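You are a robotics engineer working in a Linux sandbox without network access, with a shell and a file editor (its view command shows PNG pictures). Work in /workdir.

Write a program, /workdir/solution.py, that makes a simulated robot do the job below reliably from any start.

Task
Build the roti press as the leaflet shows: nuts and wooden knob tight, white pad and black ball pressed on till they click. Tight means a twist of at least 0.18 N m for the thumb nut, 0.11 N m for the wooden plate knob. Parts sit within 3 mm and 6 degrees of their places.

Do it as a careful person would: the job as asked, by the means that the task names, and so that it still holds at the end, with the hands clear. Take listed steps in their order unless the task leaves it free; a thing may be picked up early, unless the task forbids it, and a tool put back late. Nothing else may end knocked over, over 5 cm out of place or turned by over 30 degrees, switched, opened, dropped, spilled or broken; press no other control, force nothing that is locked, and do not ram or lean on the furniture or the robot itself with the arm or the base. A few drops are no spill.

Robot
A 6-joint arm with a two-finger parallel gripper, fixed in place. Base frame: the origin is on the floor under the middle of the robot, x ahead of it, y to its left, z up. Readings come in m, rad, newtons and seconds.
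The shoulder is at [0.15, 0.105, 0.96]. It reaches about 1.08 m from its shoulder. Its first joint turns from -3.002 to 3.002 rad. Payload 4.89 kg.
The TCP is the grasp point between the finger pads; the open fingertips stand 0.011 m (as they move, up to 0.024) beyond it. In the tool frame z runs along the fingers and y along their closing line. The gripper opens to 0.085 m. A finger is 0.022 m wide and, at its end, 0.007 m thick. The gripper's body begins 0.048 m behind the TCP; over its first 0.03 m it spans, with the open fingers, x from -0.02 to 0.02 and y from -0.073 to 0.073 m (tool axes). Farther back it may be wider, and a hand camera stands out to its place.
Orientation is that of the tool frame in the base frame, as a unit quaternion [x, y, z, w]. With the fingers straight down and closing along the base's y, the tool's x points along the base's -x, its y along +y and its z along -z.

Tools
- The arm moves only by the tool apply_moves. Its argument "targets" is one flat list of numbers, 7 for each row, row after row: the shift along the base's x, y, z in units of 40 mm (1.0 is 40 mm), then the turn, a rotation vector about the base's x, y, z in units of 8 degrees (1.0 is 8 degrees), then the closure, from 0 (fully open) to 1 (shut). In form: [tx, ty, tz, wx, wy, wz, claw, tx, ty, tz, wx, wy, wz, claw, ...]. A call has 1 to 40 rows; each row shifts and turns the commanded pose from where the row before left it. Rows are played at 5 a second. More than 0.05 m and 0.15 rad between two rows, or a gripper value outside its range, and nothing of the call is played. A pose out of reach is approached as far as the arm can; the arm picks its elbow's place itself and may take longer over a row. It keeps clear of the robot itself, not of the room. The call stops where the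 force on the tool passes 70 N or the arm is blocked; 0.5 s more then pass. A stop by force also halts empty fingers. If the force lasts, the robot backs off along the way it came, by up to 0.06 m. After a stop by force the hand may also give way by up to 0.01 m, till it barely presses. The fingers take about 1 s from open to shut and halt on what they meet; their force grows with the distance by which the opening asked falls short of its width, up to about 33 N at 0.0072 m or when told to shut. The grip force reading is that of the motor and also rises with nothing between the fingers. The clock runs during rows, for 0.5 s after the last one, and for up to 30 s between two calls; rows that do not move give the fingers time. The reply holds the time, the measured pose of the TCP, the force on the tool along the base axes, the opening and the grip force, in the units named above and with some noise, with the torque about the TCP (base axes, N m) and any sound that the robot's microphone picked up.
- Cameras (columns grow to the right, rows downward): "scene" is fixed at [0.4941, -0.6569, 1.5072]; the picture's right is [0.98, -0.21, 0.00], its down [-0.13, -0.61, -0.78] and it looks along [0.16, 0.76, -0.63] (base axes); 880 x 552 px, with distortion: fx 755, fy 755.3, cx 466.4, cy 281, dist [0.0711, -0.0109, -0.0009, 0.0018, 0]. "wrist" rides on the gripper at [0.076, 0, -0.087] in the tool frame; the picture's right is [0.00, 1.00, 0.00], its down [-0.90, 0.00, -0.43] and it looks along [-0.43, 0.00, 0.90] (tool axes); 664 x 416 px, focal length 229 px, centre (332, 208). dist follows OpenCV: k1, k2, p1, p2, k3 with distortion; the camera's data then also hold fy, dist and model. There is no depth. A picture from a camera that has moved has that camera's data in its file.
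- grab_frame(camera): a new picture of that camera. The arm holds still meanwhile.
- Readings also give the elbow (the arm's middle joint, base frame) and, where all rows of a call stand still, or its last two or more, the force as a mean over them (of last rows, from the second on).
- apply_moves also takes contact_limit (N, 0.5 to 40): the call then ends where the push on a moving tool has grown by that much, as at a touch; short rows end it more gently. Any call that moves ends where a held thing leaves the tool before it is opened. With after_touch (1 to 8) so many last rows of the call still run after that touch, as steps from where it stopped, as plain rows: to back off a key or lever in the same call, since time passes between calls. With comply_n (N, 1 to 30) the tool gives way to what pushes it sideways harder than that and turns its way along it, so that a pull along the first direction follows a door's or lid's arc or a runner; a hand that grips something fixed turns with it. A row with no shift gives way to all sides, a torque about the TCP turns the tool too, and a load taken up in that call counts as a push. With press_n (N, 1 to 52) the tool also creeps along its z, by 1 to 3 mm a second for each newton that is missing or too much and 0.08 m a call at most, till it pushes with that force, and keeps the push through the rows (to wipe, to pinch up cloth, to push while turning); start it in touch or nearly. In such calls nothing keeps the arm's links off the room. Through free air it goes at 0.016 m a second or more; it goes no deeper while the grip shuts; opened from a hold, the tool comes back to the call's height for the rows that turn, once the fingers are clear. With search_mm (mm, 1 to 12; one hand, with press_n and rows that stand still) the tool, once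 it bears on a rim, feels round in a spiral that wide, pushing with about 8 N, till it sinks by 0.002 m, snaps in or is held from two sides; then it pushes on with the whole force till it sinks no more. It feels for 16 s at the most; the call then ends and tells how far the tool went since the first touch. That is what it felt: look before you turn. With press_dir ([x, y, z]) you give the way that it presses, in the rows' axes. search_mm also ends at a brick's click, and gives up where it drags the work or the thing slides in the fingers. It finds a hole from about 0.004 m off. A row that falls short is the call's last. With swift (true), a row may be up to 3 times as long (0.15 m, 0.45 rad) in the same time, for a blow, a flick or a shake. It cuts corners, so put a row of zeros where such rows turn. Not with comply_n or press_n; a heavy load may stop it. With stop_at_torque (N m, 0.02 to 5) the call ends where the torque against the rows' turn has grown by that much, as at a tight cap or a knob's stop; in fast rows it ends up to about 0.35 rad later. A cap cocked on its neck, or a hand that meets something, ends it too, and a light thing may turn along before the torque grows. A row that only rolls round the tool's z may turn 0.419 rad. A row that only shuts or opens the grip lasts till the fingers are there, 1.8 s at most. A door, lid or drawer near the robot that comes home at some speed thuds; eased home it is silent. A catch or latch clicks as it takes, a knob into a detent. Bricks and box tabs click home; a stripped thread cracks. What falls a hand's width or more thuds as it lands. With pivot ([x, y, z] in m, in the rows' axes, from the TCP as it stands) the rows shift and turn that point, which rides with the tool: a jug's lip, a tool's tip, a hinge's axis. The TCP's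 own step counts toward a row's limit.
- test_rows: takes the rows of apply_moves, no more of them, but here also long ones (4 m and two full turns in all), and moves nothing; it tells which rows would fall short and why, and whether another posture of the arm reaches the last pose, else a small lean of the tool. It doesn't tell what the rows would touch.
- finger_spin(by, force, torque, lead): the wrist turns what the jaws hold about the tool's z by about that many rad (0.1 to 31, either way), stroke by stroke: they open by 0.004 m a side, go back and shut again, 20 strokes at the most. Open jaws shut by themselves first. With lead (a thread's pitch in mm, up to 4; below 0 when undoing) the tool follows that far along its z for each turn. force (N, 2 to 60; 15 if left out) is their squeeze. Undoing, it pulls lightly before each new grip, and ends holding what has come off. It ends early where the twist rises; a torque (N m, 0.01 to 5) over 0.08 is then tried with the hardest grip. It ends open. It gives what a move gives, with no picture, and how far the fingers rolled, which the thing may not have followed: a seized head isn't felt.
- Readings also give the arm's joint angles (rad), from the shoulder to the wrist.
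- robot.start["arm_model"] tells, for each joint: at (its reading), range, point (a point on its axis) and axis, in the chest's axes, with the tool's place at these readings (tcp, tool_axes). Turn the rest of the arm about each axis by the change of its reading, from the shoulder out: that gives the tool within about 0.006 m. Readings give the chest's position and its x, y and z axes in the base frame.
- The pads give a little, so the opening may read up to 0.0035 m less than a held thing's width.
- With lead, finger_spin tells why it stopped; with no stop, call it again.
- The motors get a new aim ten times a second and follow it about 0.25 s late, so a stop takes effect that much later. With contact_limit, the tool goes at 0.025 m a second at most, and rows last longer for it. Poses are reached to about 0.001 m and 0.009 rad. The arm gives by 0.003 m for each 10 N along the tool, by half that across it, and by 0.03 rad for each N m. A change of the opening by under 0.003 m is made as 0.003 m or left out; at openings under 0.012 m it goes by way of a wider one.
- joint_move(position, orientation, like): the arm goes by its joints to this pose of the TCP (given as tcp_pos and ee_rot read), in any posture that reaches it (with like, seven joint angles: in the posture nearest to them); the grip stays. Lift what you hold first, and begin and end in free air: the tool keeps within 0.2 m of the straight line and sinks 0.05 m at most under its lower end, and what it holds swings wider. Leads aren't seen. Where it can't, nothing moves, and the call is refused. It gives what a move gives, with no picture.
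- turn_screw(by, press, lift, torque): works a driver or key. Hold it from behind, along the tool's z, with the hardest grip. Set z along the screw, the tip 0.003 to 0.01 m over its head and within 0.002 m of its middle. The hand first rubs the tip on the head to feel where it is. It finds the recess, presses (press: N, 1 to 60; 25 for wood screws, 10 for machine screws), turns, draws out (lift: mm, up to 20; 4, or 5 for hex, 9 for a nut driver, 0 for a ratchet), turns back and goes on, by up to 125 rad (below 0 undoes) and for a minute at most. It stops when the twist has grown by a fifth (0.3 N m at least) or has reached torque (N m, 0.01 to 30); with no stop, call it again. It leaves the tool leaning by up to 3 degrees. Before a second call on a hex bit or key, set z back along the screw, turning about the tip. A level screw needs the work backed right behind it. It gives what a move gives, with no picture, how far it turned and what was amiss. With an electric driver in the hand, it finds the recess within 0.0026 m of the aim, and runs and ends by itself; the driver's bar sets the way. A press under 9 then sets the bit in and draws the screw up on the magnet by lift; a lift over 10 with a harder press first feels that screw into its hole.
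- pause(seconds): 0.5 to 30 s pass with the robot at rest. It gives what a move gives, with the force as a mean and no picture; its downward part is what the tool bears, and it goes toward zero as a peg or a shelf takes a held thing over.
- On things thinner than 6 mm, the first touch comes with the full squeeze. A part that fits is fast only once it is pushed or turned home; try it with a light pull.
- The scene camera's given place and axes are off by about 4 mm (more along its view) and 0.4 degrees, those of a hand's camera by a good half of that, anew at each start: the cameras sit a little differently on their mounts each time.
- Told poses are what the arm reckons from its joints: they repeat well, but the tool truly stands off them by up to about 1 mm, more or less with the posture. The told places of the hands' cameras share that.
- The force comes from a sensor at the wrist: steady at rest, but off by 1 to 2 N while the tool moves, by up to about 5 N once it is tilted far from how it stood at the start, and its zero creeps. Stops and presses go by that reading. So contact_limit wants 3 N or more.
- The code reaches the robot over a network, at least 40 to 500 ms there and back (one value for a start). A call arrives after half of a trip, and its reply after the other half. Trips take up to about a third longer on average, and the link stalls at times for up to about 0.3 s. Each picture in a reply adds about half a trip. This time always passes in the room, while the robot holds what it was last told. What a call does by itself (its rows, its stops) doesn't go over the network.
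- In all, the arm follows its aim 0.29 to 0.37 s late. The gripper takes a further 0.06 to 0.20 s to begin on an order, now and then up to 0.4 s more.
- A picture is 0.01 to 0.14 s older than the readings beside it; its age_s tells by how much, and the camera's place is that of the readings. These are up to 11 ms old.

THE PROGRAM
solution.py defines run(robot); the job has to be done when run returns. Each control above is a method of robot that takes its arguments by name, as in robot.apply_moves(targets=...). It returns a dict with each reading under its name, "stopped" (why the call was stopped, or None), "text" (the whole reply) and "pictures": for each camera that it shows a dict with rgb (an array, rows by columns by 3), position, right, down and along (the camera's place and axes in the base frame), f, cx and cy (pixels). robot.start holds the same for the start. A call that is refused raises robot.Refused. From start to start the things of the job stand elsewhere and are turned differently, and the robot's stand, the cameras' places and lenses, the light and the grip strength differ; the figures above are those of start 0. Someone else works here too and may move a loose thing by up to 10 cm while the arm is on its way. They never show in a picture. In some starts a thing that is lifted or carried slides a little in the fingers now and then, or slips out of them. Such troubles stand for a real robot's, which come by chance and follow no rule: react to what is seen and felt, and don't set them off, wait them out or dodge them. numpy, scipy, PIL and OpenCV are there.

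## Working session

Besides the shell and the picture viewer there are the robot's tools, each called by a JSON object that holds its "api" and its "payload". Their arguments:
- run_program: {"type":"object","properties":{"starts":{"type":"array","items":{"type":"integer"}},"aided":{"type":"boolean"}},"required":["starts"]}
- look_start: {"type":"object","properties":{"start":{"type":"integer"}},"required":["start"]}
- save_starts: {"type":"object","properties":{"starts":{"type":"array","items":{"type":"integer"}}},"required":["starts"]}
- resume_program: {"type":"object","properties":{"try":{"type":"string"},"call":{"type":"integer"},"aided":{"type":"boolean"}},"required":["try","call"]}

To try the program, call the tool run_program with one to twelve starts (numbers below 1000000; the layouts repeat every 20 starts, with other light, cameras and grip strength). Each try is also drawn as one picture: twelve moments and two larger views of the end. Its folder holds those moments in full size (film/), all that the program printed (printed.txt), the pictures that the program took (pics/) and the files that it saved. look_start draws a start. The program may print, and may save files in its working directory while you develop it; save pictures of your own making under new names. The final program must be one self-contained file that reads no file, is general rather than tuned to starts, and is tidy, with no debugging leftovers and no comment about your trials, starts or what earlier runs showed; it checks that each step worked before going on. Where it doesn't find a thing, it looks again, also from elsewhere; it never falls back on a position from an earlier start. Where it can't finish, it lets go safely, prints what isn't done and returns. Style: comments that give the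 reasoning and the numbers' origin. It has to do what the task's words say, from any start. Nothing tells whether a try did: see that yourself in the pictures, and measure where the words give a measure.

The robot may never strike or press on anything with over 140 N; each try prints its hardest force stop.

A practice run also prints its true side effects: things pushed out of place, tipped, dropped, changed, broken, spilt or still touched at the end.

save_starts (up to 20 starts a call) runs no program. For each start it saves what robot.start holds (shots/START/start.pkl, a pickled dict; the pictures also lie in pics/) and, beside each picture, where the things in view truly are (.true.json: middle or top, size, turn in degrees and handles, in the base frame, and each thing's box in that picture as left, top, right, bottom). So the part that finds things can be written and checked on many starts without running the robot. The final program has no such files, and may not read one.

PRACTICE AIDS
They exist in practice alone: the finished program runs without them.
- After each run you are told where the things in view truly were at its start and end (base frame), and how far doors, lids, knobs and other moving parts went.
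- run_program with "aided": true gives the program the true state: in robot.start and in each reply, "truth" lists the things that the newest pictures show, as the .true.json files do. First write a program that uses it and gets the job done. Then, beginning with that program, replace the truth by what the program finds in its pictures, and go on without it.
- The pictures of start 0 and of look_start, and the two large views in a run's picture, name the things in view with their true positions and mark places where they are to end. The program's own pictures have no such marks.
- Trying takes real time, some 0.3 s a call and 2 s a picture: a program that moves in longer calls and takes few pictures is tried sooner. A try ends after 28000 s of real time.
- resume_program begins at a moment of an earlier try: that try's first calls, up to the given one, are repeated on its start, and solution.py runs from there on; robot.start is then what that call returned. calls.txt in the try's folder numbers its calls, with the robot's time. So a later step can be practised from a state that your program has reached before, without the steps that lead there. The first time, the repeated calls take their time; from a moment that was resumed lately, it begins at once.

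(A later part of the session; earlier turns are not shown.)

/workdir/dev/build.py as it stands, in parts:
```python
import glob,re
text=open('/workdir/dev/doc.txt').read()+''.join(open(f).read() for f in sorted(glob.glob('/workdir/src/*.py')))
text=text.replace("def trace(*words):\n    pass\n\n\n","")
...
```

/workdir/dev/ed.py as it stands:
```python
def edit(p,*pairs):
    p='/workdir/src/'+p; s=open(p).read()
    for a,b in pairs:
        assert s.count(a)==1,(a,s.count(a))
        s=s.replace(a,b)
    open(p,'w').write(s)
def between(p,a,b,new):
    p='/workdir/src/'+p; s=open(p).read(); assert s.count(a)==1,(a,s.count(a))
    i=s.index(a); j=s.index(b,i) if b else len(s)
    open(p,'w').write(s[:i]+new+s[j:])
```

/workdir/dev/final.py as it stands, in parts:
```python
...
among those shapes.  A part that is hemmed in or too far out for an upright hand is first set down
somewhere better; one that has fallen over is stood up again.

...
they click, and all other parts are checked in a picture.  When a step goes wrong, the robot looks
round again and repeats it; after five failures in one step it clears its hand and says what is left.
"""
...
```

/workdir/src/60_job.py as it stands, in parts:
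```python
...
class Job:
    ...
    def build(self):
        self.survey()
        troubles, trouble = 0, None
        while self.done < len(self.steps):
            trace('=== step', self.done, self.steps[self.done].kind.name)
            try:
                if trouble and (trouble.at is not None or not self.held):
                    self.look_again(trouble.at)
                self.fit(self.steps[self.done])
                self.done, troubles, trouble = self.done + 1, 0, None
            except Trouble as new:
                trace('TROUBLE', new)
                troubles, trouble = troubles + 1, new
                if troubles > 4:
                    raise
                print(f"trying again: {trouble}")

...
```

View /workdir/runs/028_start77/film.png

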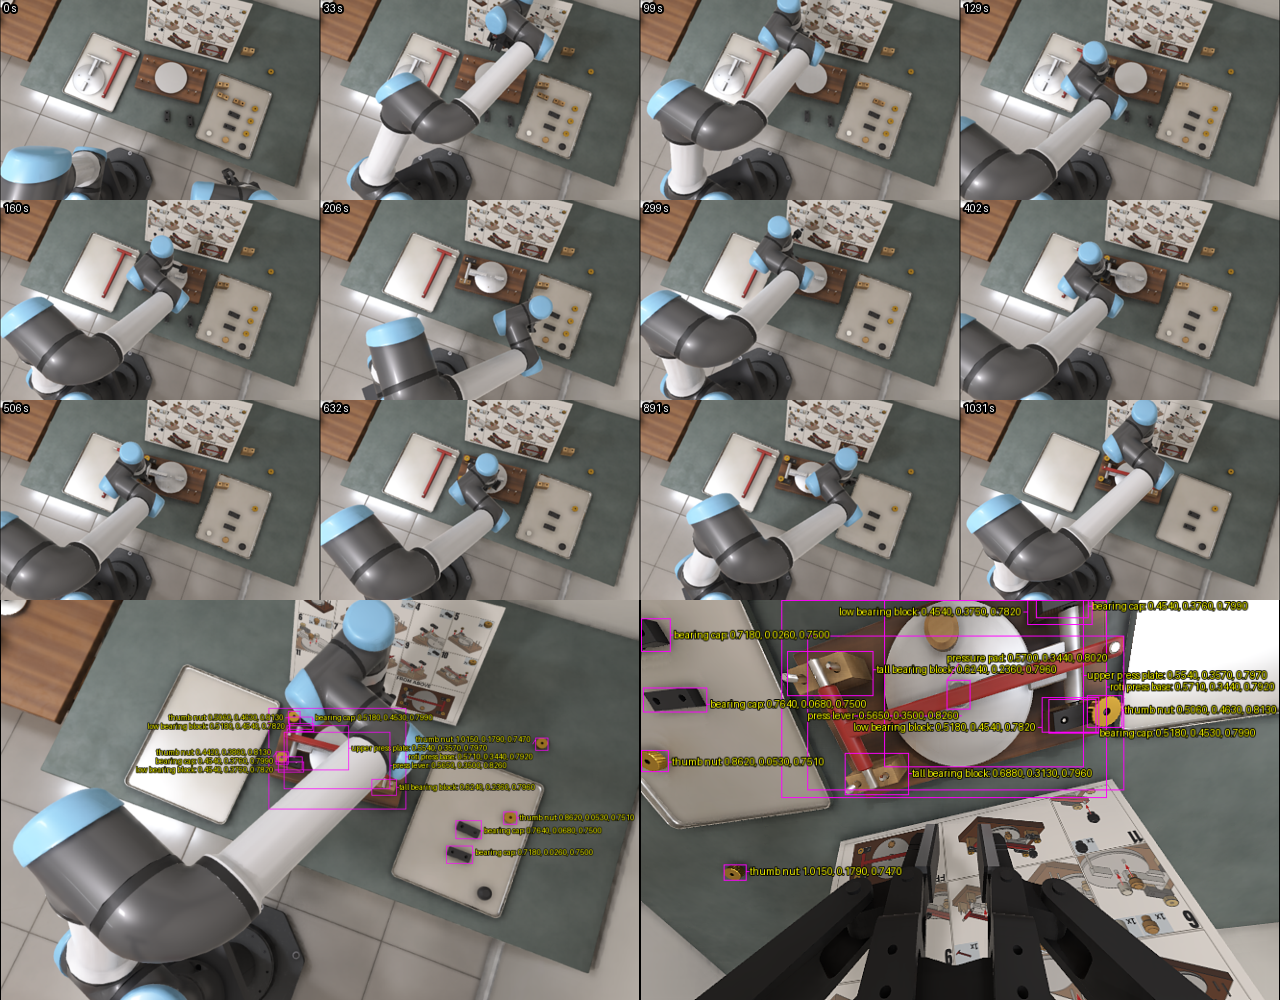

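```bash
cd /workdir; python3 - <<'E'
exec(open('dev/ed.py').read())
edit('60_job.py',("if troubles > 4:","if troubles > 6:"))
s=open('dev/doc.txt').read().replace('after five failures','after seven failures').replace("somewhere better; one that has fallen over is stood up again.","somewhere better; one that has fallen over is stood up again, and if need be slid out of a corner.")
open('dev/doc.txt','w').write(s)
E
python3 dev/build.py; cp dev/devsol.py solution.py; cat dev/anom.py
```

```text
1881 lines; longest 120
# prints only what is unusual in the traces
import sys,re,numpy as np
def vec(l,k=0): return np.array(re.findall(r'\[([^\]]*)\]',l)[k].replace('|','').replace('t','').split(),float)
for run in sys.argv[1:]:
    print(run); step=''; mins={}
    for l in open(run+'/trace.txt'):
        if l.startswith('#'):
            m=re.search(r'(heard.*|stopped: (?!contact|torque).*)',l)
            if m and 'snap' not in m.group(1) and 'touch' not in m.group(1) and 'rose to the torque' not in m.group(1): print('   ',step,l.split()[0],m.group(1)[:100])
            continue
        w=l.split(); l=l.strip()
        if not w: continue
        if w[0]=='===': step=' '.join(w[2:]); continue
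        bad=w[0] in('TROUBLE','search','stock','Traceback','File','lost','topple','UNDO') or 'again' in w or 'Error' in l
        try:
            if w[0] in('overhead','both'):
                q=float(re.search(r't[\d.]+\] ([\d.]+)',l).group(1)); bad=q<0.6
                if w[0]=='both': bad|=abs(float(w[w.index('floor')+1]))>1.8
            if w[:2]==['in','hand']: bad=(w[-1]=='True' and 'lever' not in step) or float(w[-3])<0.5
            if w[0]=='carrier': bad=float(w[-1])<0.65 or (np.abs(vec(l)[:2]).max()>2.2)
            if w[0]=='local': bad=float(w[-1])<0.55 or np.abs(vec(l)).max()>0.5
            if w[0]=='placed': bad=float(w[-1])<0.6 or np.abs(vec(l)).max()>2
            if w[0]=='rolled': bad=np.abs(vec(l)).max()>4
            if w[0]=='screwed': bad=float(w[1])>1 or np.abs(vec(l)[:2]).max()>1.5
            if w[0]=='pressed': bad=int(w[1])>24
            if w[0]=='touch': z=vec(l)[2]; bad=z>7.3 or z<-2.5 or (z>3 and not any(k in step for k in('nut','knob','ball')))
            if w[0]=='stock': bad=not l.endswith('[]')
        except Exception as e: bad=True
        if bad: print('   ',step,'|',l[:150])
```

{"api": "run_program", "payload": {"starts": [88,89,90,91,92,93]}}

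```text
start 88: the program ran to its end; ended at 1279 s after 494 calls; force stops 0; side effects: none; picture: runs/029_start88/film.png
truly, at the start (base frame, m): roti press base middle [0.636, 0.187, 0.792], turned 151.0 degrees; upper press plate middle [0.301, 0.39, 0.757], turned -133.0 degrees; press lever middle [0.408, 0.357, 0.757], turned 47.0 degrees; low bearing block middle [0.822, 0.034, 0.754], turned -48.0 degrees; bearing cap middle [0.734, -0.054, 0.75], turned -42.0 degrees; low bearing block middle [0.877, -0.021, 0.754], turned -46.0 degrees; bearing cap middle [0.789, -0.109, 0.75], turned -44.0 degrees; tall bearing block middle [1.023, 0.155, 0.764], turned 77.0 degrees; bearing cap middle [0.776, 0.018, 0.75], turned -71.0 degrees; tall bearing block middle [0.921, 0.005, 0.768], turned -20.0 degrees; bearing cap middle [0.833, -0.065, 0.75], turned -48.0 degrees; thumb nut middle [0.844, -0.164, 0.751], turned 135.0 degrees; thumb nut middle [0.888, -0.12, 0.751], turned 135.0 degrees; thumb nut middle [0.932, -0.076, 0.751], turned 135.0 degrees; thumb nut middle [0.966, -0.045, 0.751], turned -42.0 degrees; pressure pad middle [0.69, -0.098, 0.754], turned 135.0 degrees
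truly, at the end (base frame, m): roti press base middle [0.636, 0.187, 0.792], turned 151.0 degrees; upper press plate middle [0.655, 0.176, 0.797], turned 151.0 degrees; press lever middle [0.644, 0.182, 0.826], turned 151.0 degrees; low bearing block middle [0.708, 0.09, 0.782], turned -29.0 degrees; bearing cap middle [0.708, 0.089, 0.799], turned -29.0 degrees; low bearing block middle [0.757, 0.177, 0.782], turned -29.0 degrees; bearing cap middle [0.757, 0.177, 0.799], turned -28.0 degrees; tall bearing block middle [0.564, 0.284, 0.796], turned -29.0 degrees; bearing cap middle [0.564, 0.283, 0.827], turned -29.0 degrees; tall bearing block middle [0.516, 0.196, 0.796], turned -29.0 degrees; bearing cap middle [0.515, 0.196, 0.827], turned -29.0 degrees; thumb nut middle [0.723, 0.082, 0.813], turned 79.0 degrees; thumb nut middle [0.771, 0.17, 0.813], turned 50.0 degrees; thumb nut middle [0.502, 0.203, 0.841], turned 78.0 degrees; thumb nut middle [0.55, 0.291, 0.841], turned -71.0 degrees; pressure pad middle [0.637, 0.186, 0.802], turned 106.0 degrees
real 2109 cpu 59 sim 1279 calls 494

start 89: the program ran to its end; ended at 1303 s after 505 calls; force stops 0; side effects: none; picture: runs/029_start89/film.png
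truly, at the start (base frame, m): roti press base middle [0.414, 0.246, 0.792], turned 147.0 degrees; upper press plate middle [0.16, 0.553, 0.757], turned -137.0 degrees; press lever middle [0.264, 0.513, 0.757], turned 43.0 degrees; low bearing block middle [0.68, 0.175, 0.754], turned -48.0 degrees; bearing cap middle [0.575, 0.103, 0.75], turned 46.0 degrees; low bearing block middle [0.75, 0.112, 0.754], turned -65.0 degrees; bearing cap middle [0.648, 0.033, 0.75], turned -44.0 degrees; tall bearing block middle [0.899, 0.248, 0.764], turned 156.0 degrees; bearing cap middle [0.636, 0.132, 0.75], turned -46.0 degrees; tall bearing block middle [0.851, 0.204, 0.764], turned -73.0 degrees; bearing cap middle [0.692, 0.076, 0.75], turned -48.0 degrees; thumb nut middle [0.703, -0.023, 0.751], turned 135.0 degrees; thumb nut middle [0.747, 0.021, 0.751], turned 135.0 degrees; thumb nut middle [0.802, 0.055, 0.751], turned 82.0 degrees; thumb nut middle [0.834, 0.109, 0.751], turned 135.0 degrees; pressure pad middle [0.549, 0.044, 0.754], turned 135.0 degrees
truly, at the end (base frame, m): roti press base middle [0.414, 0.246, 0.792], turned 147.0 degrees; upper press plate middle [0.432, 0.234, 0.797], turned 147.0 degrees; press lever middle [0.421, 0.242, 0.826], turned 147.0 degrees; low bearing block middle [0.479, 0.144, 0.782], turned -33.0 degrees; bearing cap middle [0.479, 0.145, 0.799], turned 147.0 degrees; low bearing block middle [0.533, 0.228, 0.782], turned -33.0 degrees; bearing cap middle [0.533, 0.229, 0.799], turned -32.0 degrees; tall bearing block middle [0.349, 0.348, 0.796], turned 147.0 degrees; bearing cap middle [0.295, 0.264, 0.827], turned -33.0 degrees; tall bearing block middle [0.294, 0.264, 0.796], turned -33.0 degrees; bearing cap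 middle [0.349, 0.348, 0.827], turned -33.0 degrees; thumb nut middle [0.492, 0.135, 0.813], turned 73.0 degrees; thumb nut middle [0.547, 0.219, 0.813], turned 46.0 degrees; thumb nut middle [0.281, 0.273, 0.841], turned 49.0 degrees; thumb nut middle [0.335, 0.357, 0.841], turned 20.0 degrees; pressure pad middle [0.413, 0.246, 0.802], turned 73.0 degrees
trying again: the upper plate slipped out of the fingers
trying again: the tall block slipped out of the fingers
real 2151 cpu 86 sim 1302 calls 505

start 90: the program ran to its end; ended at 1263 s after 468 calls; force stops 0; side effects: none; picture: runs/029_start90/film.png
truly, at the start (base frame, m): roti press base middle [0.405, 0.205, 0.792], turned -163.0 degrees; upper press plate middle [0.139, 0.432, 0.757], turned -132.0 degrees; press lever middle [0.247, 0.401, 0.757], turned 48.0 degrees; low bearing block middle [0.668, 0.053, 0.754], turned -60.0 degrees; bearing cap middle [0.555, -0.008, 0.75], turned -91.0 degrees; low bearing block middle [0.709, -0.004, 0.754], turned 137.0 degrees; bearing cap middle [0.612, -0.074, 0.75], turned -44.0 degrees; tall bearing block middle [0.79, 0.026, 0.768], turned 18.0 degrees; bearing cap middle [0.601, 0.025, 0.75], turned -46.0 degrees; tall bearing block middle [0.778, 0.143, 0.764], turned -14.0 degrees; bearing cap middle [0.656, -0.03, 0.75], turned -48.0 degrees; thumb nut middle [0.668, -0.129, 0.751], turned 135.0 degrees; thumb nut middle [0.711, -0.085, 0.751], turned 135.0 degrees; thumb nut middle [0.628, 0.095, 0.751], turned -161.0 degrees; thumb nut middle [0.791, -0.048, 0.751], turned 107.0 degrees; pressure pad middle [0.513, -0.062, 0.754], turned 135.0 degrees
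truly, at the end (base frame, m): roti press base middle [0.405, 0.205, 0.792], turned -163.0 degrees; upper press plate middle [0.426, 0.212, 0.797], turned -163.0 degrees; press lever middle [0.414, 0.208, 0.826], turned -163.0 degrees; low bearing block middle [0.526, 0.19, 0.782], turned 17.0 degrees; bearing cap middle [0.525, 0.19, 0.799], turned -163.0 degrees; low bearing block middle [0.495, 0.286, 0.782], turned -163.0 degrees; bearing cap middle [0.316, 0.124, 0.827], turned -163.0 degrees; tall bearing block middle [0.315, 0.124, 0.796], turned 17.0 degrees; bearing cap middle [0.495, 0.286, 0.799], turned 18.0 degrees; tall bearing block middle [0.286, 0.22, 0.796], turned 17.0 degrees; bearing cap middle [0.285, 0.22, 0.827], turned 17.0 degrees; thumb nut middle [0.511, 0.29, 0.813], turned -170.0 degrees; thumb nut middle [0.3, 0.12, 0.841], turned 128.0 degrees; thumb nut middle [0.54, 0.195, 0.813], turned -137.0 degrees; thumb nut middle [0.27, 0.215, 0.841], turned 160.0 degrees; pressure pad middle [0.405, 0.206, 0.802], turned 123.0 degrees
real 2050 cpu 52 sim 1262 calls 468

start 91: the program ran to its end; ended at 1208 s after 477 calls; force stops 0; side effects: none; picture: runs/029_start91/film.png
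truly, at the start (base frame, m): roti press base middle [0.587, 0.204, 0.792], turned -130.0 degrees; upper press plate middle [0.304, 0.478, 0.757], turned -136.0 degrees; press lever middle [0.41, 0.441, 0.757], turned 44.0 degrees; low bearing block middle [1.038, 0.164, 0.75], turned -69.0 degrees; bearing cap middle [0.699, 0.052, 0.75], turned -42.0 degrees; low bearing block middle [0.793, 0.117, 0.754], turned 128.0 degrees; bearing cap middle [0.754, -0.003, 0.75], turned -44.0 degrees; tall bearing block middle [0.83, 0.184, 0.768], turned -44.0 degrees; bearing cap middle [0.73, 0.091, 0.75], turned 159.0 degrees; tall bearing block middle [0.93, 0.117, 0.768], turned 125.0 degrees; bearing cap middle [0.798, 0.041, 0.75], turned -48.0 degrees; thumb nut middle [0.809, -0.058, 0.751], turned 135.0 degrees; thumb nut middle [0.853, -0.014, 0.751], turned 135.0 degrees; thumb nut middle [0.875, 0.042, 0.751], turned -129.0 degrees; thumb nut middle [0.952, 0.052, 0.751], turned -39.0 degrees; pressure pad middle [0.655, 0.008, 0.754], turned 135.0 degrees
truly, at the end (base frame, m): roti press base middle [0.586, 0.204, 0.792], turned -131.0 degrees; upper press plate middle [0.6, 0.221, 0.797], turned -130.0 degrees; press lever middle [0.591, 0.21, 0.826], turned -131.0 degrees; low bearing block middle [0.619, 0.32, 0.782], turned -131.0 degrees; bearing cap middle [0.696, 0.254, 0.799], turned -130.0 degrees; low bearing block middle [0.697, 0.255, 0.782], turned -130.0 degrees; bearing cap middle [0.619, 0.32, 0.799], turned -130.0 degrees; tall bearing block middle [0.553, 0.087, 0.796], turned 49.0 degrees; bearing cap middle [0.552, 0.087, 0.827], turned -131.0 degrees; thumb nut middle [0.706, 0.267, 0.813], turned 152.0 degrees; thumb nut middle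 [0.63, 0.332, 0.813], turned 150.0 degrees; pressure pad middle [0.586, 0.204, 0.802], turned 155.0 degrees; wooden plate knob middle [0.548, 0.237, 0.807], turned 125.0 degrees; lever ball middle [0.665, 0.295, 0.846], turned 124.0 degrees; leaflet middle [0.818, 0.46, 0.873], turned -51.0 degrees; bearing tray middle [0.798, 0.041, 0.746], turned -45.0 degrees
real 2095 cpu 64 sim 1208 calls 477

start 92: the program ran to its end; ended at 1138 s after 482 calls; force stops 0; side effects: none; picture: runs/029_start92/film.png
truly, at the start (base frame, m): roti press base middle [0.514, 0.193, 0.792], turned 35.0 degrees; upper press plate middle [0.223, 0.382, 0.757], turned -131.0 degrees; press lever middle [0.332, 0.355, 0.757], turned 49.0 degrees; low bearing block middle [1.039, 0.092, 0.75], turned -17.0 degrees; bearing cap middle [0.658, -0.047, 0.75], turned -41.0 degrees; low bearing block middle [0.8, -0.012, 0.754], turned -45.0 degrees; bearing cap middle [0.714, -0.101, 0.75], turned -43.0 degrees; tall bearing block middle [0.954, 0.064, 0.764], turned 96.0 degrees; bearing cap middle [0.701, -0.002, 0.75], turned -45.0 degrees; tall bearing block middle [0.785, 0.114, 0.768], turned -67.0 degrees; bearing cap middle [0.757, -0.057, 0.75], turned -47.0 degrees; thumb nut middle [0.77, -0.155, 0.751], turned 136.0 degrees; thumb nut middle [0.813, -0.111, 0.751], turned 136.0 degrees; thumb nut middle [0.856, -0.066, 0.751], turned 136.0 degrees; thumb nut middle [0.745, 0.051, 0.751], turned 44.0 degrees; pressure pad middle [0.615, -0.091, 0.754], turned 136.0 degrees
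truly, at the end (base frame, m): roti press base middle [0.514, 0.193, 0.792], turned 35.0 degrees; upper press plate middle [0.497, 0.18, 0.797], turned 36.0 degrees; press lever middle [0.508, 0.188, 0.826], turned 35.0 degrees; low bearing block middle [0.454, 0.089, 0.782], turned 35.0 degrees; bearing cap middle [0.394, 0.171, 0.799], turned -145.0 degrees; low bearing block middle [0.395, 0.171, 0.782], turned 36.0 degrees; bearing cap middle [0.576, 0.297, 0.827], turned -145.0 degrees; tall bearing block middle [0.633, 0.214, 0.796], turned -145.0 degrees; bearing cap middle [0.453, 0.088, 0.799], turned -145.0 degrees; tall bearing block middle [0.576, 0.297, 0.796], turned 35.0 degrees; bearing cap middle [0.633, 0.215, 0.827], turned -145.0 degrees; thumb nut middle [0.44, 0.08, 0.813], turned 172.0 degrees; thumb nut middle [0.589, 0.306, 0.841], turned 137.0 degrees; thumb nut middle [0.646, 0.224, 0.841], turned 140.0 degrees; thumb nut middle [0.382, 0.162, 0.813], turned 44.0 degrees; pressure pad middle [0.515, 0.192, 0.802], turned 141.0 degrees
trying again: the thumb nut has been moved
real 1879 cpu 51 sim 1138 calls 482

start 93: the program ran to its end; ended at 1333 s after 505 calls; force stops 0; side effects: none; picture: runs/029_start93/film.png
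truly, at the start (base frame, m): roti press base middle [0.505, 0.282, 0.792], turned -141.0 degrees; upper press plate middle [0.249, 0.448, 0.757], turned -137.0 degrees; press lever middle [0.354, 0.41, 0.757], turned 43.0 degrees; low bearing block middle [0.751, 0.094, 0.754], turned -46.0 degrees; bearing cap middle [0.666, 0.003, 0.75], turned -40.0 degrees; low bearing block middle [0.808, 0.04, 0.754], turned -44.0 degrees; bearing cap middle [0.722, -0.05, 0.75], turned -42.0 degrees; tall bearing block middle [0.747, 0.226, 0.764], turned 23.0 degrees; bearing cap middle [0.706, 0.058, 0.75], turned 137.0 degrees; tall bearing block middle [0.962, 0.115, 0.764], turned 34.0 degrees; bearing cap middle [0.765, -0.005, 0.75], turned -46.0 degrees; thumb nut middle [0.779, -0.104, 0.751], turned 137.0 degrees; thumb nut middle [0.822, -0.059, 0.751], turned 137.0 degrees; thumb nut middle [0.843, -0.001, 0.751], turned -137.0 degrees; thumb nut middle [0.902, 0.017, 0.751], turned -158.0 degrees; pressure pad middle [0.623, -0.042, 0.754], turned 137.0 degrees
truly, at the end (base frame, m): roti press base middle [0.505, 0.283, 0.792], turned -141.0 degrees; upper press plate middle [0.521, 0.297, 0.797], turned -141.0 degrees; press lever middle [0.512, 0.287, 0.826], turned -141.0 degrees; low bearing block middle [0.622, 0.312, 0.782], turned 39.0 degrees; bearing cap middle [0.622, 0.311, 0.799], turned -141.0 degrees; low bearing block middle [0.559, 0.39, 0.782], turned 38.0 degrees; bearing cap middle [0.559, 0.391, 0.799], turned -141.0 degrees; tall bearing block middle [0.45, 0.175, 0.796], turned 39.0 degrees; bearing cap middle [0.388, 0.253, 0.827], turned 39.0 degrees; tall bearing block middle [0.387, 0.253, 0.796], turned 39.0 degrees; bearing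 cap middle [0.45, 0.175, 0.827], turned -142.0 degrees; thumb nut middle [0.634, 0.322, 0.813], turned 153.0 degrees; thumb nut middle [0.572, 0.4, 0.813], turned 153.0 degrees; thumb nut middle [0.437, 0.165, 0.841], turned -123.0 degrees; thumb nut middle [0.375, 0.243, 0.841], turned -143.0 degrees; pressure pad middle [0.504, 0.283, 0.802], turned 176.0 degrees
trying again: the low block slipped out of the fingers
real 2128 cpu 68 sim 1332 calls 505
```

```bash
cd /workdir; python3 dev/anom.py runs/029_start8[89] runs/029_start9[0-3] | cut -c1-150; for s in 89 93; do grep -B3 -A4 "TROUBLE" runs/029_start$s/trace.txt | grep -v grab_frame | cut -c1-200; done; tail -12 runs/029_start91/trace.txt | cut -c1-170
```

```text
runs/029_start88
    6 thumb nut | touch [0.72 0.06 9.02]
    6 thumb nut | search [-0.05 -0.34  4.97]
    7 wooden knob | touch [0.2  0.12 8.3 ]
    7 wooden knob | search [0.3  0.43 6.52]
    14 thumb nut | touch [-0.26 -0.68  8.16]
    14 thumb nut | search [ 1.22 -0.17  4.53]
    16 black ball | touch [ 0.23 -0.21  9.11]
    16 black ball | search [ 0.86 -0.4   1.02]
runs/029_start89
    2 upper plate | TROUBLE the upper plate slipped out of the fingers
    5 thumb nut | in hand [ 2.48  0.   -0.2 ] 0.82 slid True
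    5 thumb nut | screwed -0.00 [-1.09  1.54  2.04]
    6 thumb nut | touch [-0.63  0.04  7.77]
    6 thumb nut | search [-0.07  0.59  7.71]
    10 tall block | TROUBLE the tall block slipped out of the fingers
    10 tall block | in hand [0.37 0.   2.9 ] 0.94 slid True
    11 lever | touch [-0.   -0.28  4.67]
    13 cap | touch [-1.03 -0.16 21.95]
    13 cap | search [-0.84  0.58 10.62]
    13 cap | search [-0.85  0.38  0.29]
    15 thumb nut | touch [-0.29  0.36  8.22]
    15 thumb nut | in hand [ 2.41  0.   -2.48] 0.91 slid True
    15 thumb nut | search [-0.85  0.62  5.05]
    15 thumb nut | screwed 0.00 [-2.13 -0.03  2.64]
    16 black ball | in hand [ 3.12  0.   -3.95] 0.60 slid True
    16 black ball | rolled [7.99 0.35 0.  ] 0.89
runs/029_start90
runs/029_start91
    0 low block | in hand [0.08 0.   4.71] 0.96 slid True
    11 lever | touch [-0.61 -0.48  5.15]
runs/029_start92
    2 upper plate | touch [0.13 0.8  3.93]
    2 upper plate | in hand [-0.57  0.    3.58] 0.72 slid True
    6 thumb nut | both [769.8 -156.1 744.9 | 0.0 t0.0] 0.30 over floor 0.68 cost 0.01
    6 thumb nut | TROUBLE the thumb nut has been moved
    9 tall block | in hand [0.25 0.   3.45] 0.95 slid True
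    16 black ball | rolled [ 8.78 -0.6   0.  ] 0.86
runs/029_start93
    0 low block | in hand [-0.13  0.    2.16] 0.99 slid True
    1 low block | TROUBLE the low block slipped out of the fingers
#67 apply_ {'d': '2:[ 0.  0. 25.]/[0. 0. 0.]/c1.00'} t146 [165.4 558.5 802.6] F [ 0.4  1.  -5. ] M [-0.12  0.06 -0.02] w14.1/37
    load 5.10
#68 apply_ {'d': '23:[ 208.86 -512.29  134.73]/[ -0.16  -0.11 -74.98]/c1.00'} t147 [175.3 534.  912.1] F [0.1 1.  0.1] M [-0.18  0.03  0.  ] w0.0/28 stopped in row 5: the held thing left the tool; the
    TROUBLE the upper plate slipped out of the fingers
    === step 2 upper plate
#69 apply_ {'d': '10:[84.47 59.19 20.73]/[-0.12 -0.24 38.86]/c0.00'} t150 [260.1 592.6 932.4] F [0.55 0.6  0.21] M [-0.06  0.07 -0.03] w84.7/0
#71 apply_ {'d': '6:[-84.18 -53.05   0.41]/[-0.14  0.18 -0.15]/c0.00'} t152 [175.7 539.6 932.8] F [0.07 0.32 0.14] M [-0.05  0.06  0.  ] w84.7/0
--
    gripped [0.27 0.04 0.  ] hold [-0.06 -0.04 52.58]
#311 apply_ {'d': '2:[ 0.  0. 25.]/[0. 0. 0.]/c1.00'} t790 [898.7 247.6 817. ] F [-0.2  1.  -0.1] M [-0.16 -0.01 -0.01] w12.8/1
    TROUBLE the tall block slipped out of the fingers
    === step 10 tall block
#312 apply_ {'d': '8:[ 33.32 -58.53 115.86]/[ 0.   -0.   40.89]/c0.00'} t792 [932.5 188.5 933.1] F [-0.2   0.57  0.94] M [-0.19  0.05 -0.02] w85.1/0
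#314 apply_ {'d': '5:[-28.2   60.92  -0.26]/[-0.24  0.08 -0.04]/c0.00'} t794 [904.6 250.  932.4] F [ 0.48  0.74 -0.11] M [-0.12  0.11 -0.02] w85.1/0
#53 apply_ {'d': '2:[ 0.  0. 25.]/[0. 0. 0.]/c1.00'} t129 [807.6  40.3 801.3] F [-0.3  0.7 -1. ] M [-0.1  -0.03 -0.03] w20.0/26
    load 1.10
#54 apply_ {'d': '20:[-188.27  396.6    72.22]/[-0.   0.  82.7]/c1.00'} t131 [807.9  40.2 907.1] F [0.2 1.2 0. ] M [-0.13  0.04 -0.01] w0.0/21 stopped in row 4: the held thing left the tool; the comma
    TROUBLE the low block slipped out of the fingers
    === step 1 low block
#55 apply_ {'d': '11:[ 79.45 -65.77  26.57]/[-0.12  0.12 47.54]/c0.00'} t134 [886.8 -26.  934.1] F [-0.47  0.69  0.12] M [-0.08 -0.08 -0.02] w85.2/0
#57 apply_ {'d': '6:[-73.32  66.52   0.07]/[ 0.01 -0.23  0.38]/c0.00'} t137 [814.   40.9 933.6] F [-0.3   0.65 -0.49] M [-0.04  0.05  0.  ] w85.2/0
#469 apply_ {'d': '1:[0. 0. 0.]/[0. 0. 0.]/c1.00'} t1196 [665.3 296.2 909.9] F [-1.66  0.64 -1.33] M [-0.1  -0.26 -0.04] w0.0/32
#470 apply_ {'d': '2:[ -0.45  -0.11 -13.19]/[0.34 0.01 0.  ]/c1.00'} t1197 [665.  296.3 896.9] F [-1.4  0.5 -1. ] M [-0.07 -0.22 -0.02] w0.0/33
#471 apply_ {'contact_limit': 4, 'd': '1:[ -0.15  -0.21 -14.19]/[-0.01  0.23  0.  ]/c1.00'} t1198 [665.4 296.1 887.2] F [-1.4  0.4  0.5] M [-0.07 -0.21 -0.03] w0.0/33 sto
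    on top [ 0.55  0.01 -1.51]
#472 apply_ {'press_n': 14, 'd': '8:[0. 0. 0.]/[0. 0. 0.]/c1.00'} t1201 [665.8 296.3 886.5] F [-1.72  0.65 12.74] M [-0.11 -0.19 -0.02] w0.0/32
    pressed 14 [ 0.95  0.21 -2.21]
#473 apply_ {'press_n': 24, 'd': '8:[0. 0. 0.]/[0. 0. 0.]/c1.00'} t1203 [666.2 296.1 885.6] F [-2.55  0.66 22.36] M [-0.15 -0.09 -0.05] w0.0/32 heard: snap
    pressed 24 [ 1.35  0.01 -3.11]
#474 apply_ {'d': '4:[ 0.  0. 30.]/[0. 0. 0.]/c1.00'} t1204 [664.4 295.8 903.7] F [-1.3  0.5 -1.1] M [-0.06 -0.18 -0.04] w0.0/33
#475 apply_ {'d': '2:[0. 0. 0.]/[0. 0. 0.]/c0.48'} t1206 [664.5 295.8 903.6] F [-1.5   0.51 -1.08] M [-0.02 -0.21 -0.04] w43.5/0
#476 apply_ {'d': '6:[ -8.43 -65.18  50.89]/[-0.11 -0.02 17.16]/c0.48'} t1208 [656.5 230.2 954.6] F [-1.44  0.38 -0.74] M [-0.09 -0.17 -0.03] w43.5/0
#477 grab_frame {'camera': 'wrist'}
```

```bash
cd /workdir; cat > dev/ends.py <<'E'
# the hand camera's last picture of each run, side by side
import sys,glob
from PIL import Image,ImageDraw
runs=sys.argv[1:]; W,H=440,330; m=Image.new('RGB',(3*W,((len(runs)+2)//3)*H))
for i,r in enumerate(runs):
    f=max(glob.glob(r+'/pics/*_wrist.png'),key=lambda f:int(f.split('/')[-1].split('_')[0]))
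    im=Image.open(f).convert('RGB').crop((132,0,532,300)).resize((W,H),Image.LANCZOS).point(lambda v:255*(v/255)**0.8)
    ImageDraw.Draw(im).text((4,4),r.split('_')[-1],fill='yellow'); m.paste(im,((i%3)*W,(i//3)*H))
m.save('/workdir/v/m.png')
E
python3 dev/ends.py runs/029_start8[89] runs/029_start9[0-3]
```

```text
(no output)
```

View /workdir/v/m.png

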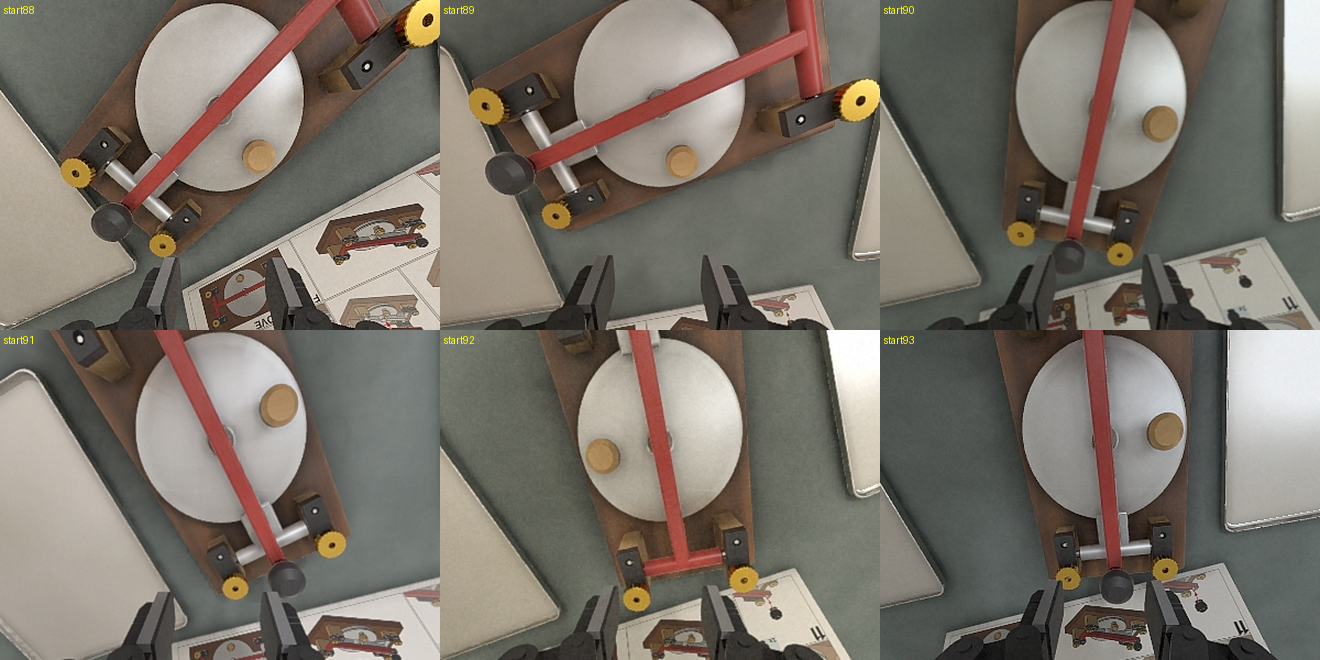

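{"api": "run_program", "payload": {"starts": [94,95,96,97,98,99]}}

```text
start 94: the program ran to its end; ended at 1232 s after 499 calls; force stops 0; side effects: none; picture: runs/030_start94/film.png
truly, at the start (base frame, m): roti press base middle [0.537, 0.308, 0.792], turned -43.0 degrees; upper press plate middle [0.208, 0.519, 0.757], turned -147.0 degrees; press lever middle [0.305, 0.463, 0.757], turned 33.0 degrees; low bearing block middle [0.716, 0.14, 0.754], turned -48.0 degrees; bearing cap middle [0.479, 0.136, 0.746], turned -166.0 degrees; low bearing block middle [0.771, 0.085, 0.754], turned -46.0 degrees; bearing cap middle [0.683, -0.003, 0.75], turned -44.0 degrees; tall bearing block middle [0.934, 0.263, 0.764], turned -96.0 degrees; bearing cap middle [0.648, 0.122, 0.75], turned 39.0 degrees; tall bearing block middle [0.775, 0.154, 0.768], turned -129.0 degrees; bearing cap middle [0.727, 0.041, 0.75], turned -48.0 degrees; thumb nut middle [0.738, -0.058, 0.751], turned 135.0 degrees; thumb nut middle [0.782, -0.014, 0.751], turned 135.0 degrees; thumb nut middle [0.856, 0.009, 0.751], turned 171.0 degrees; thumb nut middle [0.985, 0.127, 0.747], turned -110.0 degrees; pressure pad middle [0.584, 0.008, 0.754], turned 135.0 degrees
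truly, at the end (base frame, m): roti press base middle [0.537, 0.308, 0.792], turned -43.0 degrees; upper press plate middle [0.521, 0.322, 0.797], turned -43.0 degrees; press lever middle [0.531, 0.314, 0.826], turned -43.0 degrees; low bearing block middle [0.491, 0.419, 0.782], turned -43.0 degrees; bearing cap middle [0.49, 0.419, 0.799], turned -43.0 degrees; low bearing block middle [0.422, 0.346, 0.782], turned -44.0 degrees; bearing cap middle [0.422, 0.346, 0.799], turned -43.0 degrees; tall bearing block middle [0.583, 0.196, 0.796], turned 137.0 degrees; bearing cap middle [0.583, 0.197, 0.827], turned 137.0 degrees; tall bearing block middle [0.652, 0.27, 0.796], turned 137.0 degrees; bearing cap middle [0.652, 0.27, 0.827], turned -42.0 degrees; thumb nut middle [0.479, 0.43, 0.813], turned 52.0 degrees; thumb nut middle [0.411, 0.357, 0.813], turned 100.0 degrees; thumb nut middle [0.663, 0.258, 0.841], turned 96.0 degrees; thumb nut middle [0.595, 0.185, 0.841], turned -148.0 degrees; pressure pad middle [0.537, 0.307, 0.802], turned 92.0 degrees
real 2089 cpu 86 sim 1232 calls 499

start 95: the program ran to its end; ended at 1290 s after 498 calls; force stops 0; side effects: none; picture: runs/030_start95/film.png
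truly, at the start (base frame, m): roti press base middle [0.601, 0.1, 0.792], turned -154.0 degrees; upper press plate middle [0.308, 0.326, 0.757], turned -129.0 degrees; press lever middle [0.417, 0.303, 0.757], turned 51.0 degrees; low bearing block middle [0.786, -0.001, 0.754], turned -48.0 degrees; bearing cap middle [0.699, -0.089, 0.75], turned -42.0 degrees; low bearing block middle [0.833, -0.04, 0.754], turned 57.0 degrees; bearing cap middle [0.754, -0.144, 0.75], turned -44.0 degrees; tall bearing block middle [0.995, 0.081, 0.764], turned -43.0 degrees; bearing cap middle [0.742, -0.045, 0.75], turned -46.0 degrees; tall bearing block middle [0.885, -0.013, 0.768], turned -42.0 degrees; bearing cap middle [0.798, -0.1, 0.75], turned -48.0 degrees; thumb nut middle [0.809, -0.199, 0.751], turned 135.0 degrees; thumb nut middle [0.853, -0.156, 0.751], turned 135.0 degrees; thumb nut middle [1.061, 0.017, 0.747], turned 159.0 degrees; thumb nut middle [0.907, -0.127, 0.751], turned -95.0 degrees; pressure pad middle [0.655, -0.133, 0.754], turned 135.0 degrees
truly, at the end (base frame, m): roti press base middle [0.6, 0.1, 0.792], turned -154.0 degrees; upper press plate middle [0.62, 0.11, 0.797], turned -154.0 degrees; press lever middle [0.608, 0.104, 0.826], turned -154.0 degrees; low bearing block middle [0.721, 0.103, 0.782], turned 26.0 degrees; bearing cap middle [0.722, 0.103, 0.799], turned -155.0 degrees; low bearing block middle [0.678, 0.194, 0.782], turned 26.0 degrees; bearing cap middle [0.523, 0.007, 0.827], turned -155.0 degrees; tall bearing block middle [0.48, 0.097, 0.796], turned 26.0 degrees; bearing cap middle [0.679, 0.193, 0.799], turned -155.0 degrees; tall bearing block middle [0.524, 0.007, 0.796], turned 26.0 degrees; bearing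 cap middle [0.48, 0.097, 0.827], turned -154.0 degrees; thumb nut middle [0.736, 0.11, 0.813], turned 163.0 degrees; thumb nut middle [0.692, 0.2, 0.813], turned 140.0 degrees; thumb nut middle [0.509, 0.001, 0.841], turned -66.0 degrees; pressure pad middle [0.6, 0.101, 0.802], turned 130.0 degrees; wooden plate knob middle [0.579, 0.146, 0.807], turned 131.0 degrees
trying again: the cap is no longer where it was
real 2186 cpu 77 sim 1289 calls 498

start 96: the program ran to its end; ended at 1254 s after 495 calls; force stops 0; side effects: none; picture: runs/030_start96/film.png
truly, at the start (base frame, m): roti press base middle [0.551, 0.296, 0.792], turned 61.0 degrees; upper press plate middle [0.247, 0.513, 0.757], turned -128.0 degrees; press lever middle [0.357, 0.49, 0.757], turned 52.0 degrees; low bearing block middle [0.751, 0.175, 0.754], turned -48.0 degrees; bearing cap middle [0.67, 0.103, 0.75], turned 146.0 degrees; low bearing block middle [0.806, 0.12, 0.754], turned -46.0 degrees; bearing cap middle [0.718, 0.033, 0.75], turned -44.0 degrees; tall bearing block middle [1.005, 0.265, 0.764], turned -50.0 degrees; bearing cap middle [0.707, 0.132, 0.75], turned -46.0 degrees; tall bearing block middle [0.848, 0.299, 0.764], turned -169.0 degrees; bearing cap middle [0.762, 0.076, 0.75], turned -48.0 degrees; thumb nut middle [0.774, -0.023, 0.751], turned 135.0 degrees; thumb nut middle [0.817, 0.021, 0.751], turned 135.0 degrees; thumb nut middle [0.918, 0.096, 0.751], turned -157.0 degrees; thumb nut middle [1.007, 0.145, 0.747], turned 20.0 degrees; pressure pad middle [0.619, 0.044, 0.754], turned 135.0 degrees
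truly, at the end (base frame, m): roti press base middle [0.551, 0.296, 0.792], turned 61.0 degrees; upper press plate middle [0.541, 0.277, 0.797], turned 61.0 degrees; press lever middle [0.547, 0.288, 0.826], turned 61.0 degrees; bearing cap middle [0.648, 0.368, 0.827], turned 62.0 degrees; low bearing block middle [0.542, 0.176, 0.782], turned 62.0 degrees; tall bearing block middle [0.648, 0.368, 0.796], turned 61.0 degrees; bearing cap middle [0.542, 0.175, 0.799], turned -119.0 degrees; tall bearing block middle [0.559, 0.416, 0.796], turned 61.0 degrees; bearing cap middle [0.56, 0.416, 0.827], turned -119.0 degrees; thumb nut middle [0.567, 0.431, 0.841], turned -122.0 degrees; thumb nut middle [0.655, 0.383, 0.841], turned -5.0 degrees; pressure pad middle [0.551, 0.296, 0.802], turned 168.0 degrees; wooden plate knob middle [0.595, 0.272, 0.807], turned 78.0 degrees; leaflet middle [0.734, 0.537, 0.873], turned -45.0 degrees; bearing tray middle [0.762, 0.076, 0.746], turned -45.0 degrees; press tray middle [0.303, 0.518, 0.746], turned -38.0 degrees
real 2065 cpu 63 sim 1254 calls 495

start 97: the program ran to its end; ended at 1226 s after 488 calls; force stops 0; side effects: none; picture: runs/030_start97/film.png
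truly, at the start (base frame, m): roti press base middle [0.571, 0.345, 0.792], turned -40.0 degrees; upper press plate middle [0.233, 0.523, 0.757], turned -138.0 degrees; press lever middle [0.337, 0.483, 0.757], turned 42.0 degrees; low bearing block middle [0.756, 0.167, 0.754], turned -50.0 degrees; bearing cap middle [0.568, 0.127, 0.746], turned -111.0 degrees; low bearing block middle [0.809, 0.11, 0.754], turned -48.0 degrees; bearing cap middle [0.718, 0.026, 0.75], turned -46.0 degrees; tall bearing block middle [0.773, 0.212, 0.768], turned 147.0 degrees; bearing cap middle [0.48, 0.192, 0.746], turned -116.0 degrees; tall bearing block middle [0.957, 0.311, 0.764], turned -36.0 degrees; bearing cap middle [0.764, 0.068, 0.75], turned -50.0 degrees; thumb nut middle [0.771, -0.032, 0.751], turned 133.0 degrees; thumb nut middle [0.817, 0.011, 0.751], turned 133.0 degrees; thumb nut middle [0.862, 0.053, 0.751], turned 133.0 degrees; thumb nut middle [1.015, 0.179, 0.747], turned 61.0 degrees; pressure pad middle [0.62, 0.041, 0.754], turned 133.0 degrees
truly, at the end (base frame, m): roti press base middle [0.571, 0.344, 0.792], turned -40.0 degrees; upper press plate middle [0.553, 0.357, 0.797], turned -40.0 degrees; press lever middle [0.565, 0.351, 0.826], turned -40.0 degrees; low bearing block middle [0.518, 0.454, 0.782], turned -39.0 degrees; bearing cap middle [0.454, 0.376, 0.799], turned -40.0 degrees; low bearing block middle [0.454, 0.376, 0.782], turned -40.0 degrees; bearing cap middle [0.687, 0.313, 0.827], turned -40.0 degrees; tall bearing block middle [0.687, 0.312, 0.796], turned 140.0 degrees; bearing cap middle [0.518, 0.454, 0.799], turned -40.0 degrees; tall bearing block middle [0.623, 0.236, 0.796], turned -39.0 degrees; bearing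 cap middle [0.623, 0.235, 0.827], turned -40.0 degrees; thumb nut middle [0.506, 0.463, 0.813], turned 9.0 degrees; thumb nut middle [0.442, 0.387, 0.813], turned -115.0 degrees; thumb nut middle [0.7, 0.302, 0.841], turned 65.0 degrees; thumb nut middle [0.636, 0.225, 0.841], turned -67.0 degrees; pressure pad middle [0.57, 0.343, 0.802], turned 93.0 degrees
real 2093 cpu 59 sim 1226 calls 488

start 98: the program ran to its end; ended at 1199 s after 483 calls; force stops 0; side effects: none; picture: runs/030_start98/film.png
truly, at the start (base frame, m): roti press base middle [0.625, 0.186, 0.792], turned -36.0 degrees; upper press plate middle [0.304, 0.387, 0.757], turned -131.0 degrees; press lever middle [0.412, 0.359, 0.757], turned 49.0 degrees; low bearing block middle [0.822, 0.034, 0.754], turned -48.0 degrees; bearing cap middle [0.734, -0.054, 0.75], turned -42.0 degrees; low bearing block middle [0.877, -0.021, 0.754], turned -46.0 degrees; bearing cap middle [0.789, -0.109, 0.75], turned -44.0 degrees; tall bearing block middle [0.865, 0.078, 0.768], turned -44.0 degrees; bearing cap middle [0.778, -0.01, 0.75], turned -46.0 degrees; tall bearing block middle [1.0, 0.143, 0.764], turned -136.0 degrees; bearing cap middle [0.833, -0.065, 0.75], turned -48.0 degrees; thumb nut middle [0.844, -0.164, 0.751], turned 135.0 degrees; thumb nut middle [0.888, -0.12, 0.751], turned 135.0 degrees; thumb nut middle [0.932, -0.076, 0.751], turned 135.0 degrees; thumb nut middle [0.976, -0.033, 0.751], turned 135.0 degrees; pressure pad middle [0.69, -0.098, 0.754], turned 135.0 degrees
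truly, at the end (base frame, m): roti press base middle [0.625, 0.186, 0.792], turned -36.0 degrees; upper press plate middle [0.607, 0.197, 0.797], turned -36.0 degrees; press lever middle [0.618, 0.192, 0.826], turned -36.0 degrees; low bearing block middle [0.564, 0.29, 0.782], turned -35.0 degrees; bearing cap middle [0.565, 0.291, 0.799], turned -35.0 degrees; low bearing block middle [0.507, 0.209, 0.782], turned -36.0 degrees; bearing cap middle [0.743, 0.163, 0.827], turned -36.0 degrees; tall bearing block middle [0.744, 0.162, 0.796], turned -36.0 degrees; bearing cap middle [0.506, 0.209, 0.799], turned -36.0 degrees; tall bearing block middle [0.684, 0.081, 0.796], turned 144.0 degrees; bearing cap middle [0.684, 0.08, 0.827], turned -36.0 degrees; thumb nut middle [0.551, 0.3, 0.813], turned 67.0 degrees; thumb nut middle [0.493, 0.219, 0.813], turned 93.0 degrees; thumb nut middle [0.756, 0.153, 0.841], turned 94.0 degrees; thumb nut middle [0.698, 0.072, 0.841], turned 20.0 degrees; pressure pad middle [0.624, 0.185, 0.802], turned 99.0 degrees
real 2025 cpu 59 sim 1199 calls 483

start 99: the program ran to its end; ended at 1337 s after 491 calls; force stops 0; side effects: none; picture: runs/030_start99/film.png
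truly, at the start (base frame, m): roti press base middle [0.483, 0.236, 0.792], turned -140.0 degrees; upper press plate middle [0.249, 0.419, 0.757], turned -134.0 degrees; press lever middle [0.356, 0.385, 0.757], turned 46.0 degrees; low bearing block middle [0.752, 0.114, 0.754], turned -39.0 degrees; bearing cap middle [0.552, 0.076, 0.746], turned 37.0 degrees; low bearing block middle [0.872, -0.004, 0.754], turned 10.0 degrees; bearing cap middle [0.718, -0.038, 0.75], turned -44.0 degrees; tall bearing block middle [0.797, 0.162, 0.768], turned -50.0 degrees; bearing cap middle [0.707, 0.061, 0.75], turned -46.0 degrees; tall bearing block middle [0.93, 0.209, 0.764], turned 32.0 degrees; bearing cap middle [0.762, 0.006, 0.75], turned -48.0 degrees; thumb nut middle [0.774, -0.093, 0.751], turned 135.0 degrees; thumb nut middle [0.817, -0.05, 0.751], turned 135.0 degrees; thumb nut middle [0.99, 0.091, 0.747], turned -71.0 degrees; thumb nut middle [0.905, 0.038, 0.751], turned 135.0 degrees; pressure pad middle [0.619, -0.027, 0.754], turned 135.0 degrees
truly, at the end (base frame, m): roti press base middle [0.483, 0.237, 0.792], turned -140.0 degrees; upper press plate middle [0.499, 0.251, 0.797], turned -140.0 degrees; press lever middle [0.49, 0.242, 0.826], turned -140.0 degrees; low bearing block middle [0.6, 0.269, 0.782], turned 41.0 degrees; bearing cap middle [0.6, 0.269, 0.799], turned 40.0 degrees; low bearing block middle [0.535, 0.346, 0.782], turned 40.0 degrees; bearing cap middle [0.431, 0.127, 0.827], turned -140.0 degrees; tall bearing block middle [0.431, 0.127, 0.796], turned 40.0 degrees; bearing cap middle [0.535, 0.345, 0.799], turned -140.0 degrees; tall bearing block middle [0.366, 0.205, 0.796], turned 40.0 degrees; bearing cap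 middle [0.367, 0.205, 0.827], turned -140.0 degrees; thumb nut middle [0.612, 0.279, 0.813], turned 144.0 degrees; thumb nut middle [0.548, 0.356, 0.813], turned 139.0 degrees; thumb nut middle [0.354, 0.194, 0.841], turned -66.0 degrees; thumb nut middle [0.418, 0.117, 0.841], turned 112.0 degrees; pressure pad middle [0.483, 0.237, 0.802], turned 145.0 degrees
real 2162 cpu 62 sim 1337 calls 491
```

```bash
cd /workdir; python3 dev/anom.py runs/030_start9[4-9] | cut -c1-150; python3 dev/ends.py runs/030_start9[4-9]
```

```text
runs/030_start94
    3 cap | overhead cap [478.4 135.8 739.9 | 13.7 t0.0] 0.59 [0.12 0.02 0.  ]
    5 thumb nut | touch [ 0.15 -0.22  8.51]
    5 thumb nut | search [ 0.62 -0.17  6.67]
    12 cap | touch [ 0.41 -0.33 22.48]
    12 cap | search [-0.05  0.07  0.19]
    16 black ball | local [ 0.7  -0.63  0.  ] 0.84
runs/030_start95
    4 cap | in hand [1.41 0.   0.33] 0.74 slid True
    10 tall block | in hand [ 0.2  0.  10. ] 0.87 slid True
    13 cap | overhead cap [801.0 -92.8 744.0 | 132.2 t0.0] 0.00 [4.18 5.32 0.  ]
    13 cap | TROUBLE the cap is no longer where it was
    16 black ball | in hand [ 2.32  0.   -2.59] 0.56 slid True
    16 black ball | rolled [ 9.31 -0.02  0.  ] 0.88
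    16 black ball | touch [ 0.53 -0.15 10.41]
    16 black ball | search [ 0.38  0.09 10.39]
    16 black ball | search [-1.26  0.49  1.84]
runs/030_start96
    15 thumb nut | touch [-0.35  0.12  7.64]
    15 thumb nut | search [0.12 0.15 6.14]
runs/030_start97
    15 thumb nut | touch [-0.12  0.96  8.97]
    15 thumb nut | search [-0.14 -0.05  7.17]
runs/030_start98
    15 thumb nut | touch [0.4  0.16 9.08]
    15 thumb nut | search [0.24 0.22 5.71]
    16 black ball | touch [-0.02 -0.09  9.45]
    16 black ball | search [0.5  0.89 1.13]
runs/030_start99
    5 thumb nut | touch [ 0.65 -0.9   9.82]
    5 thumb nut | search [ 0.82 -1.18  9.81]
    5 thumb nut | search [-0.85  0.78  5.48]
    13 cap | touch [ 0.64  0.16 21.69]
    13 cap | search [ 0.01 -0.16 -0.15]
    16 black ball | touch [-0.15 -0.03  8.7 ]
    16 black ball | search [ 0.78 -0.4   0.76]
```

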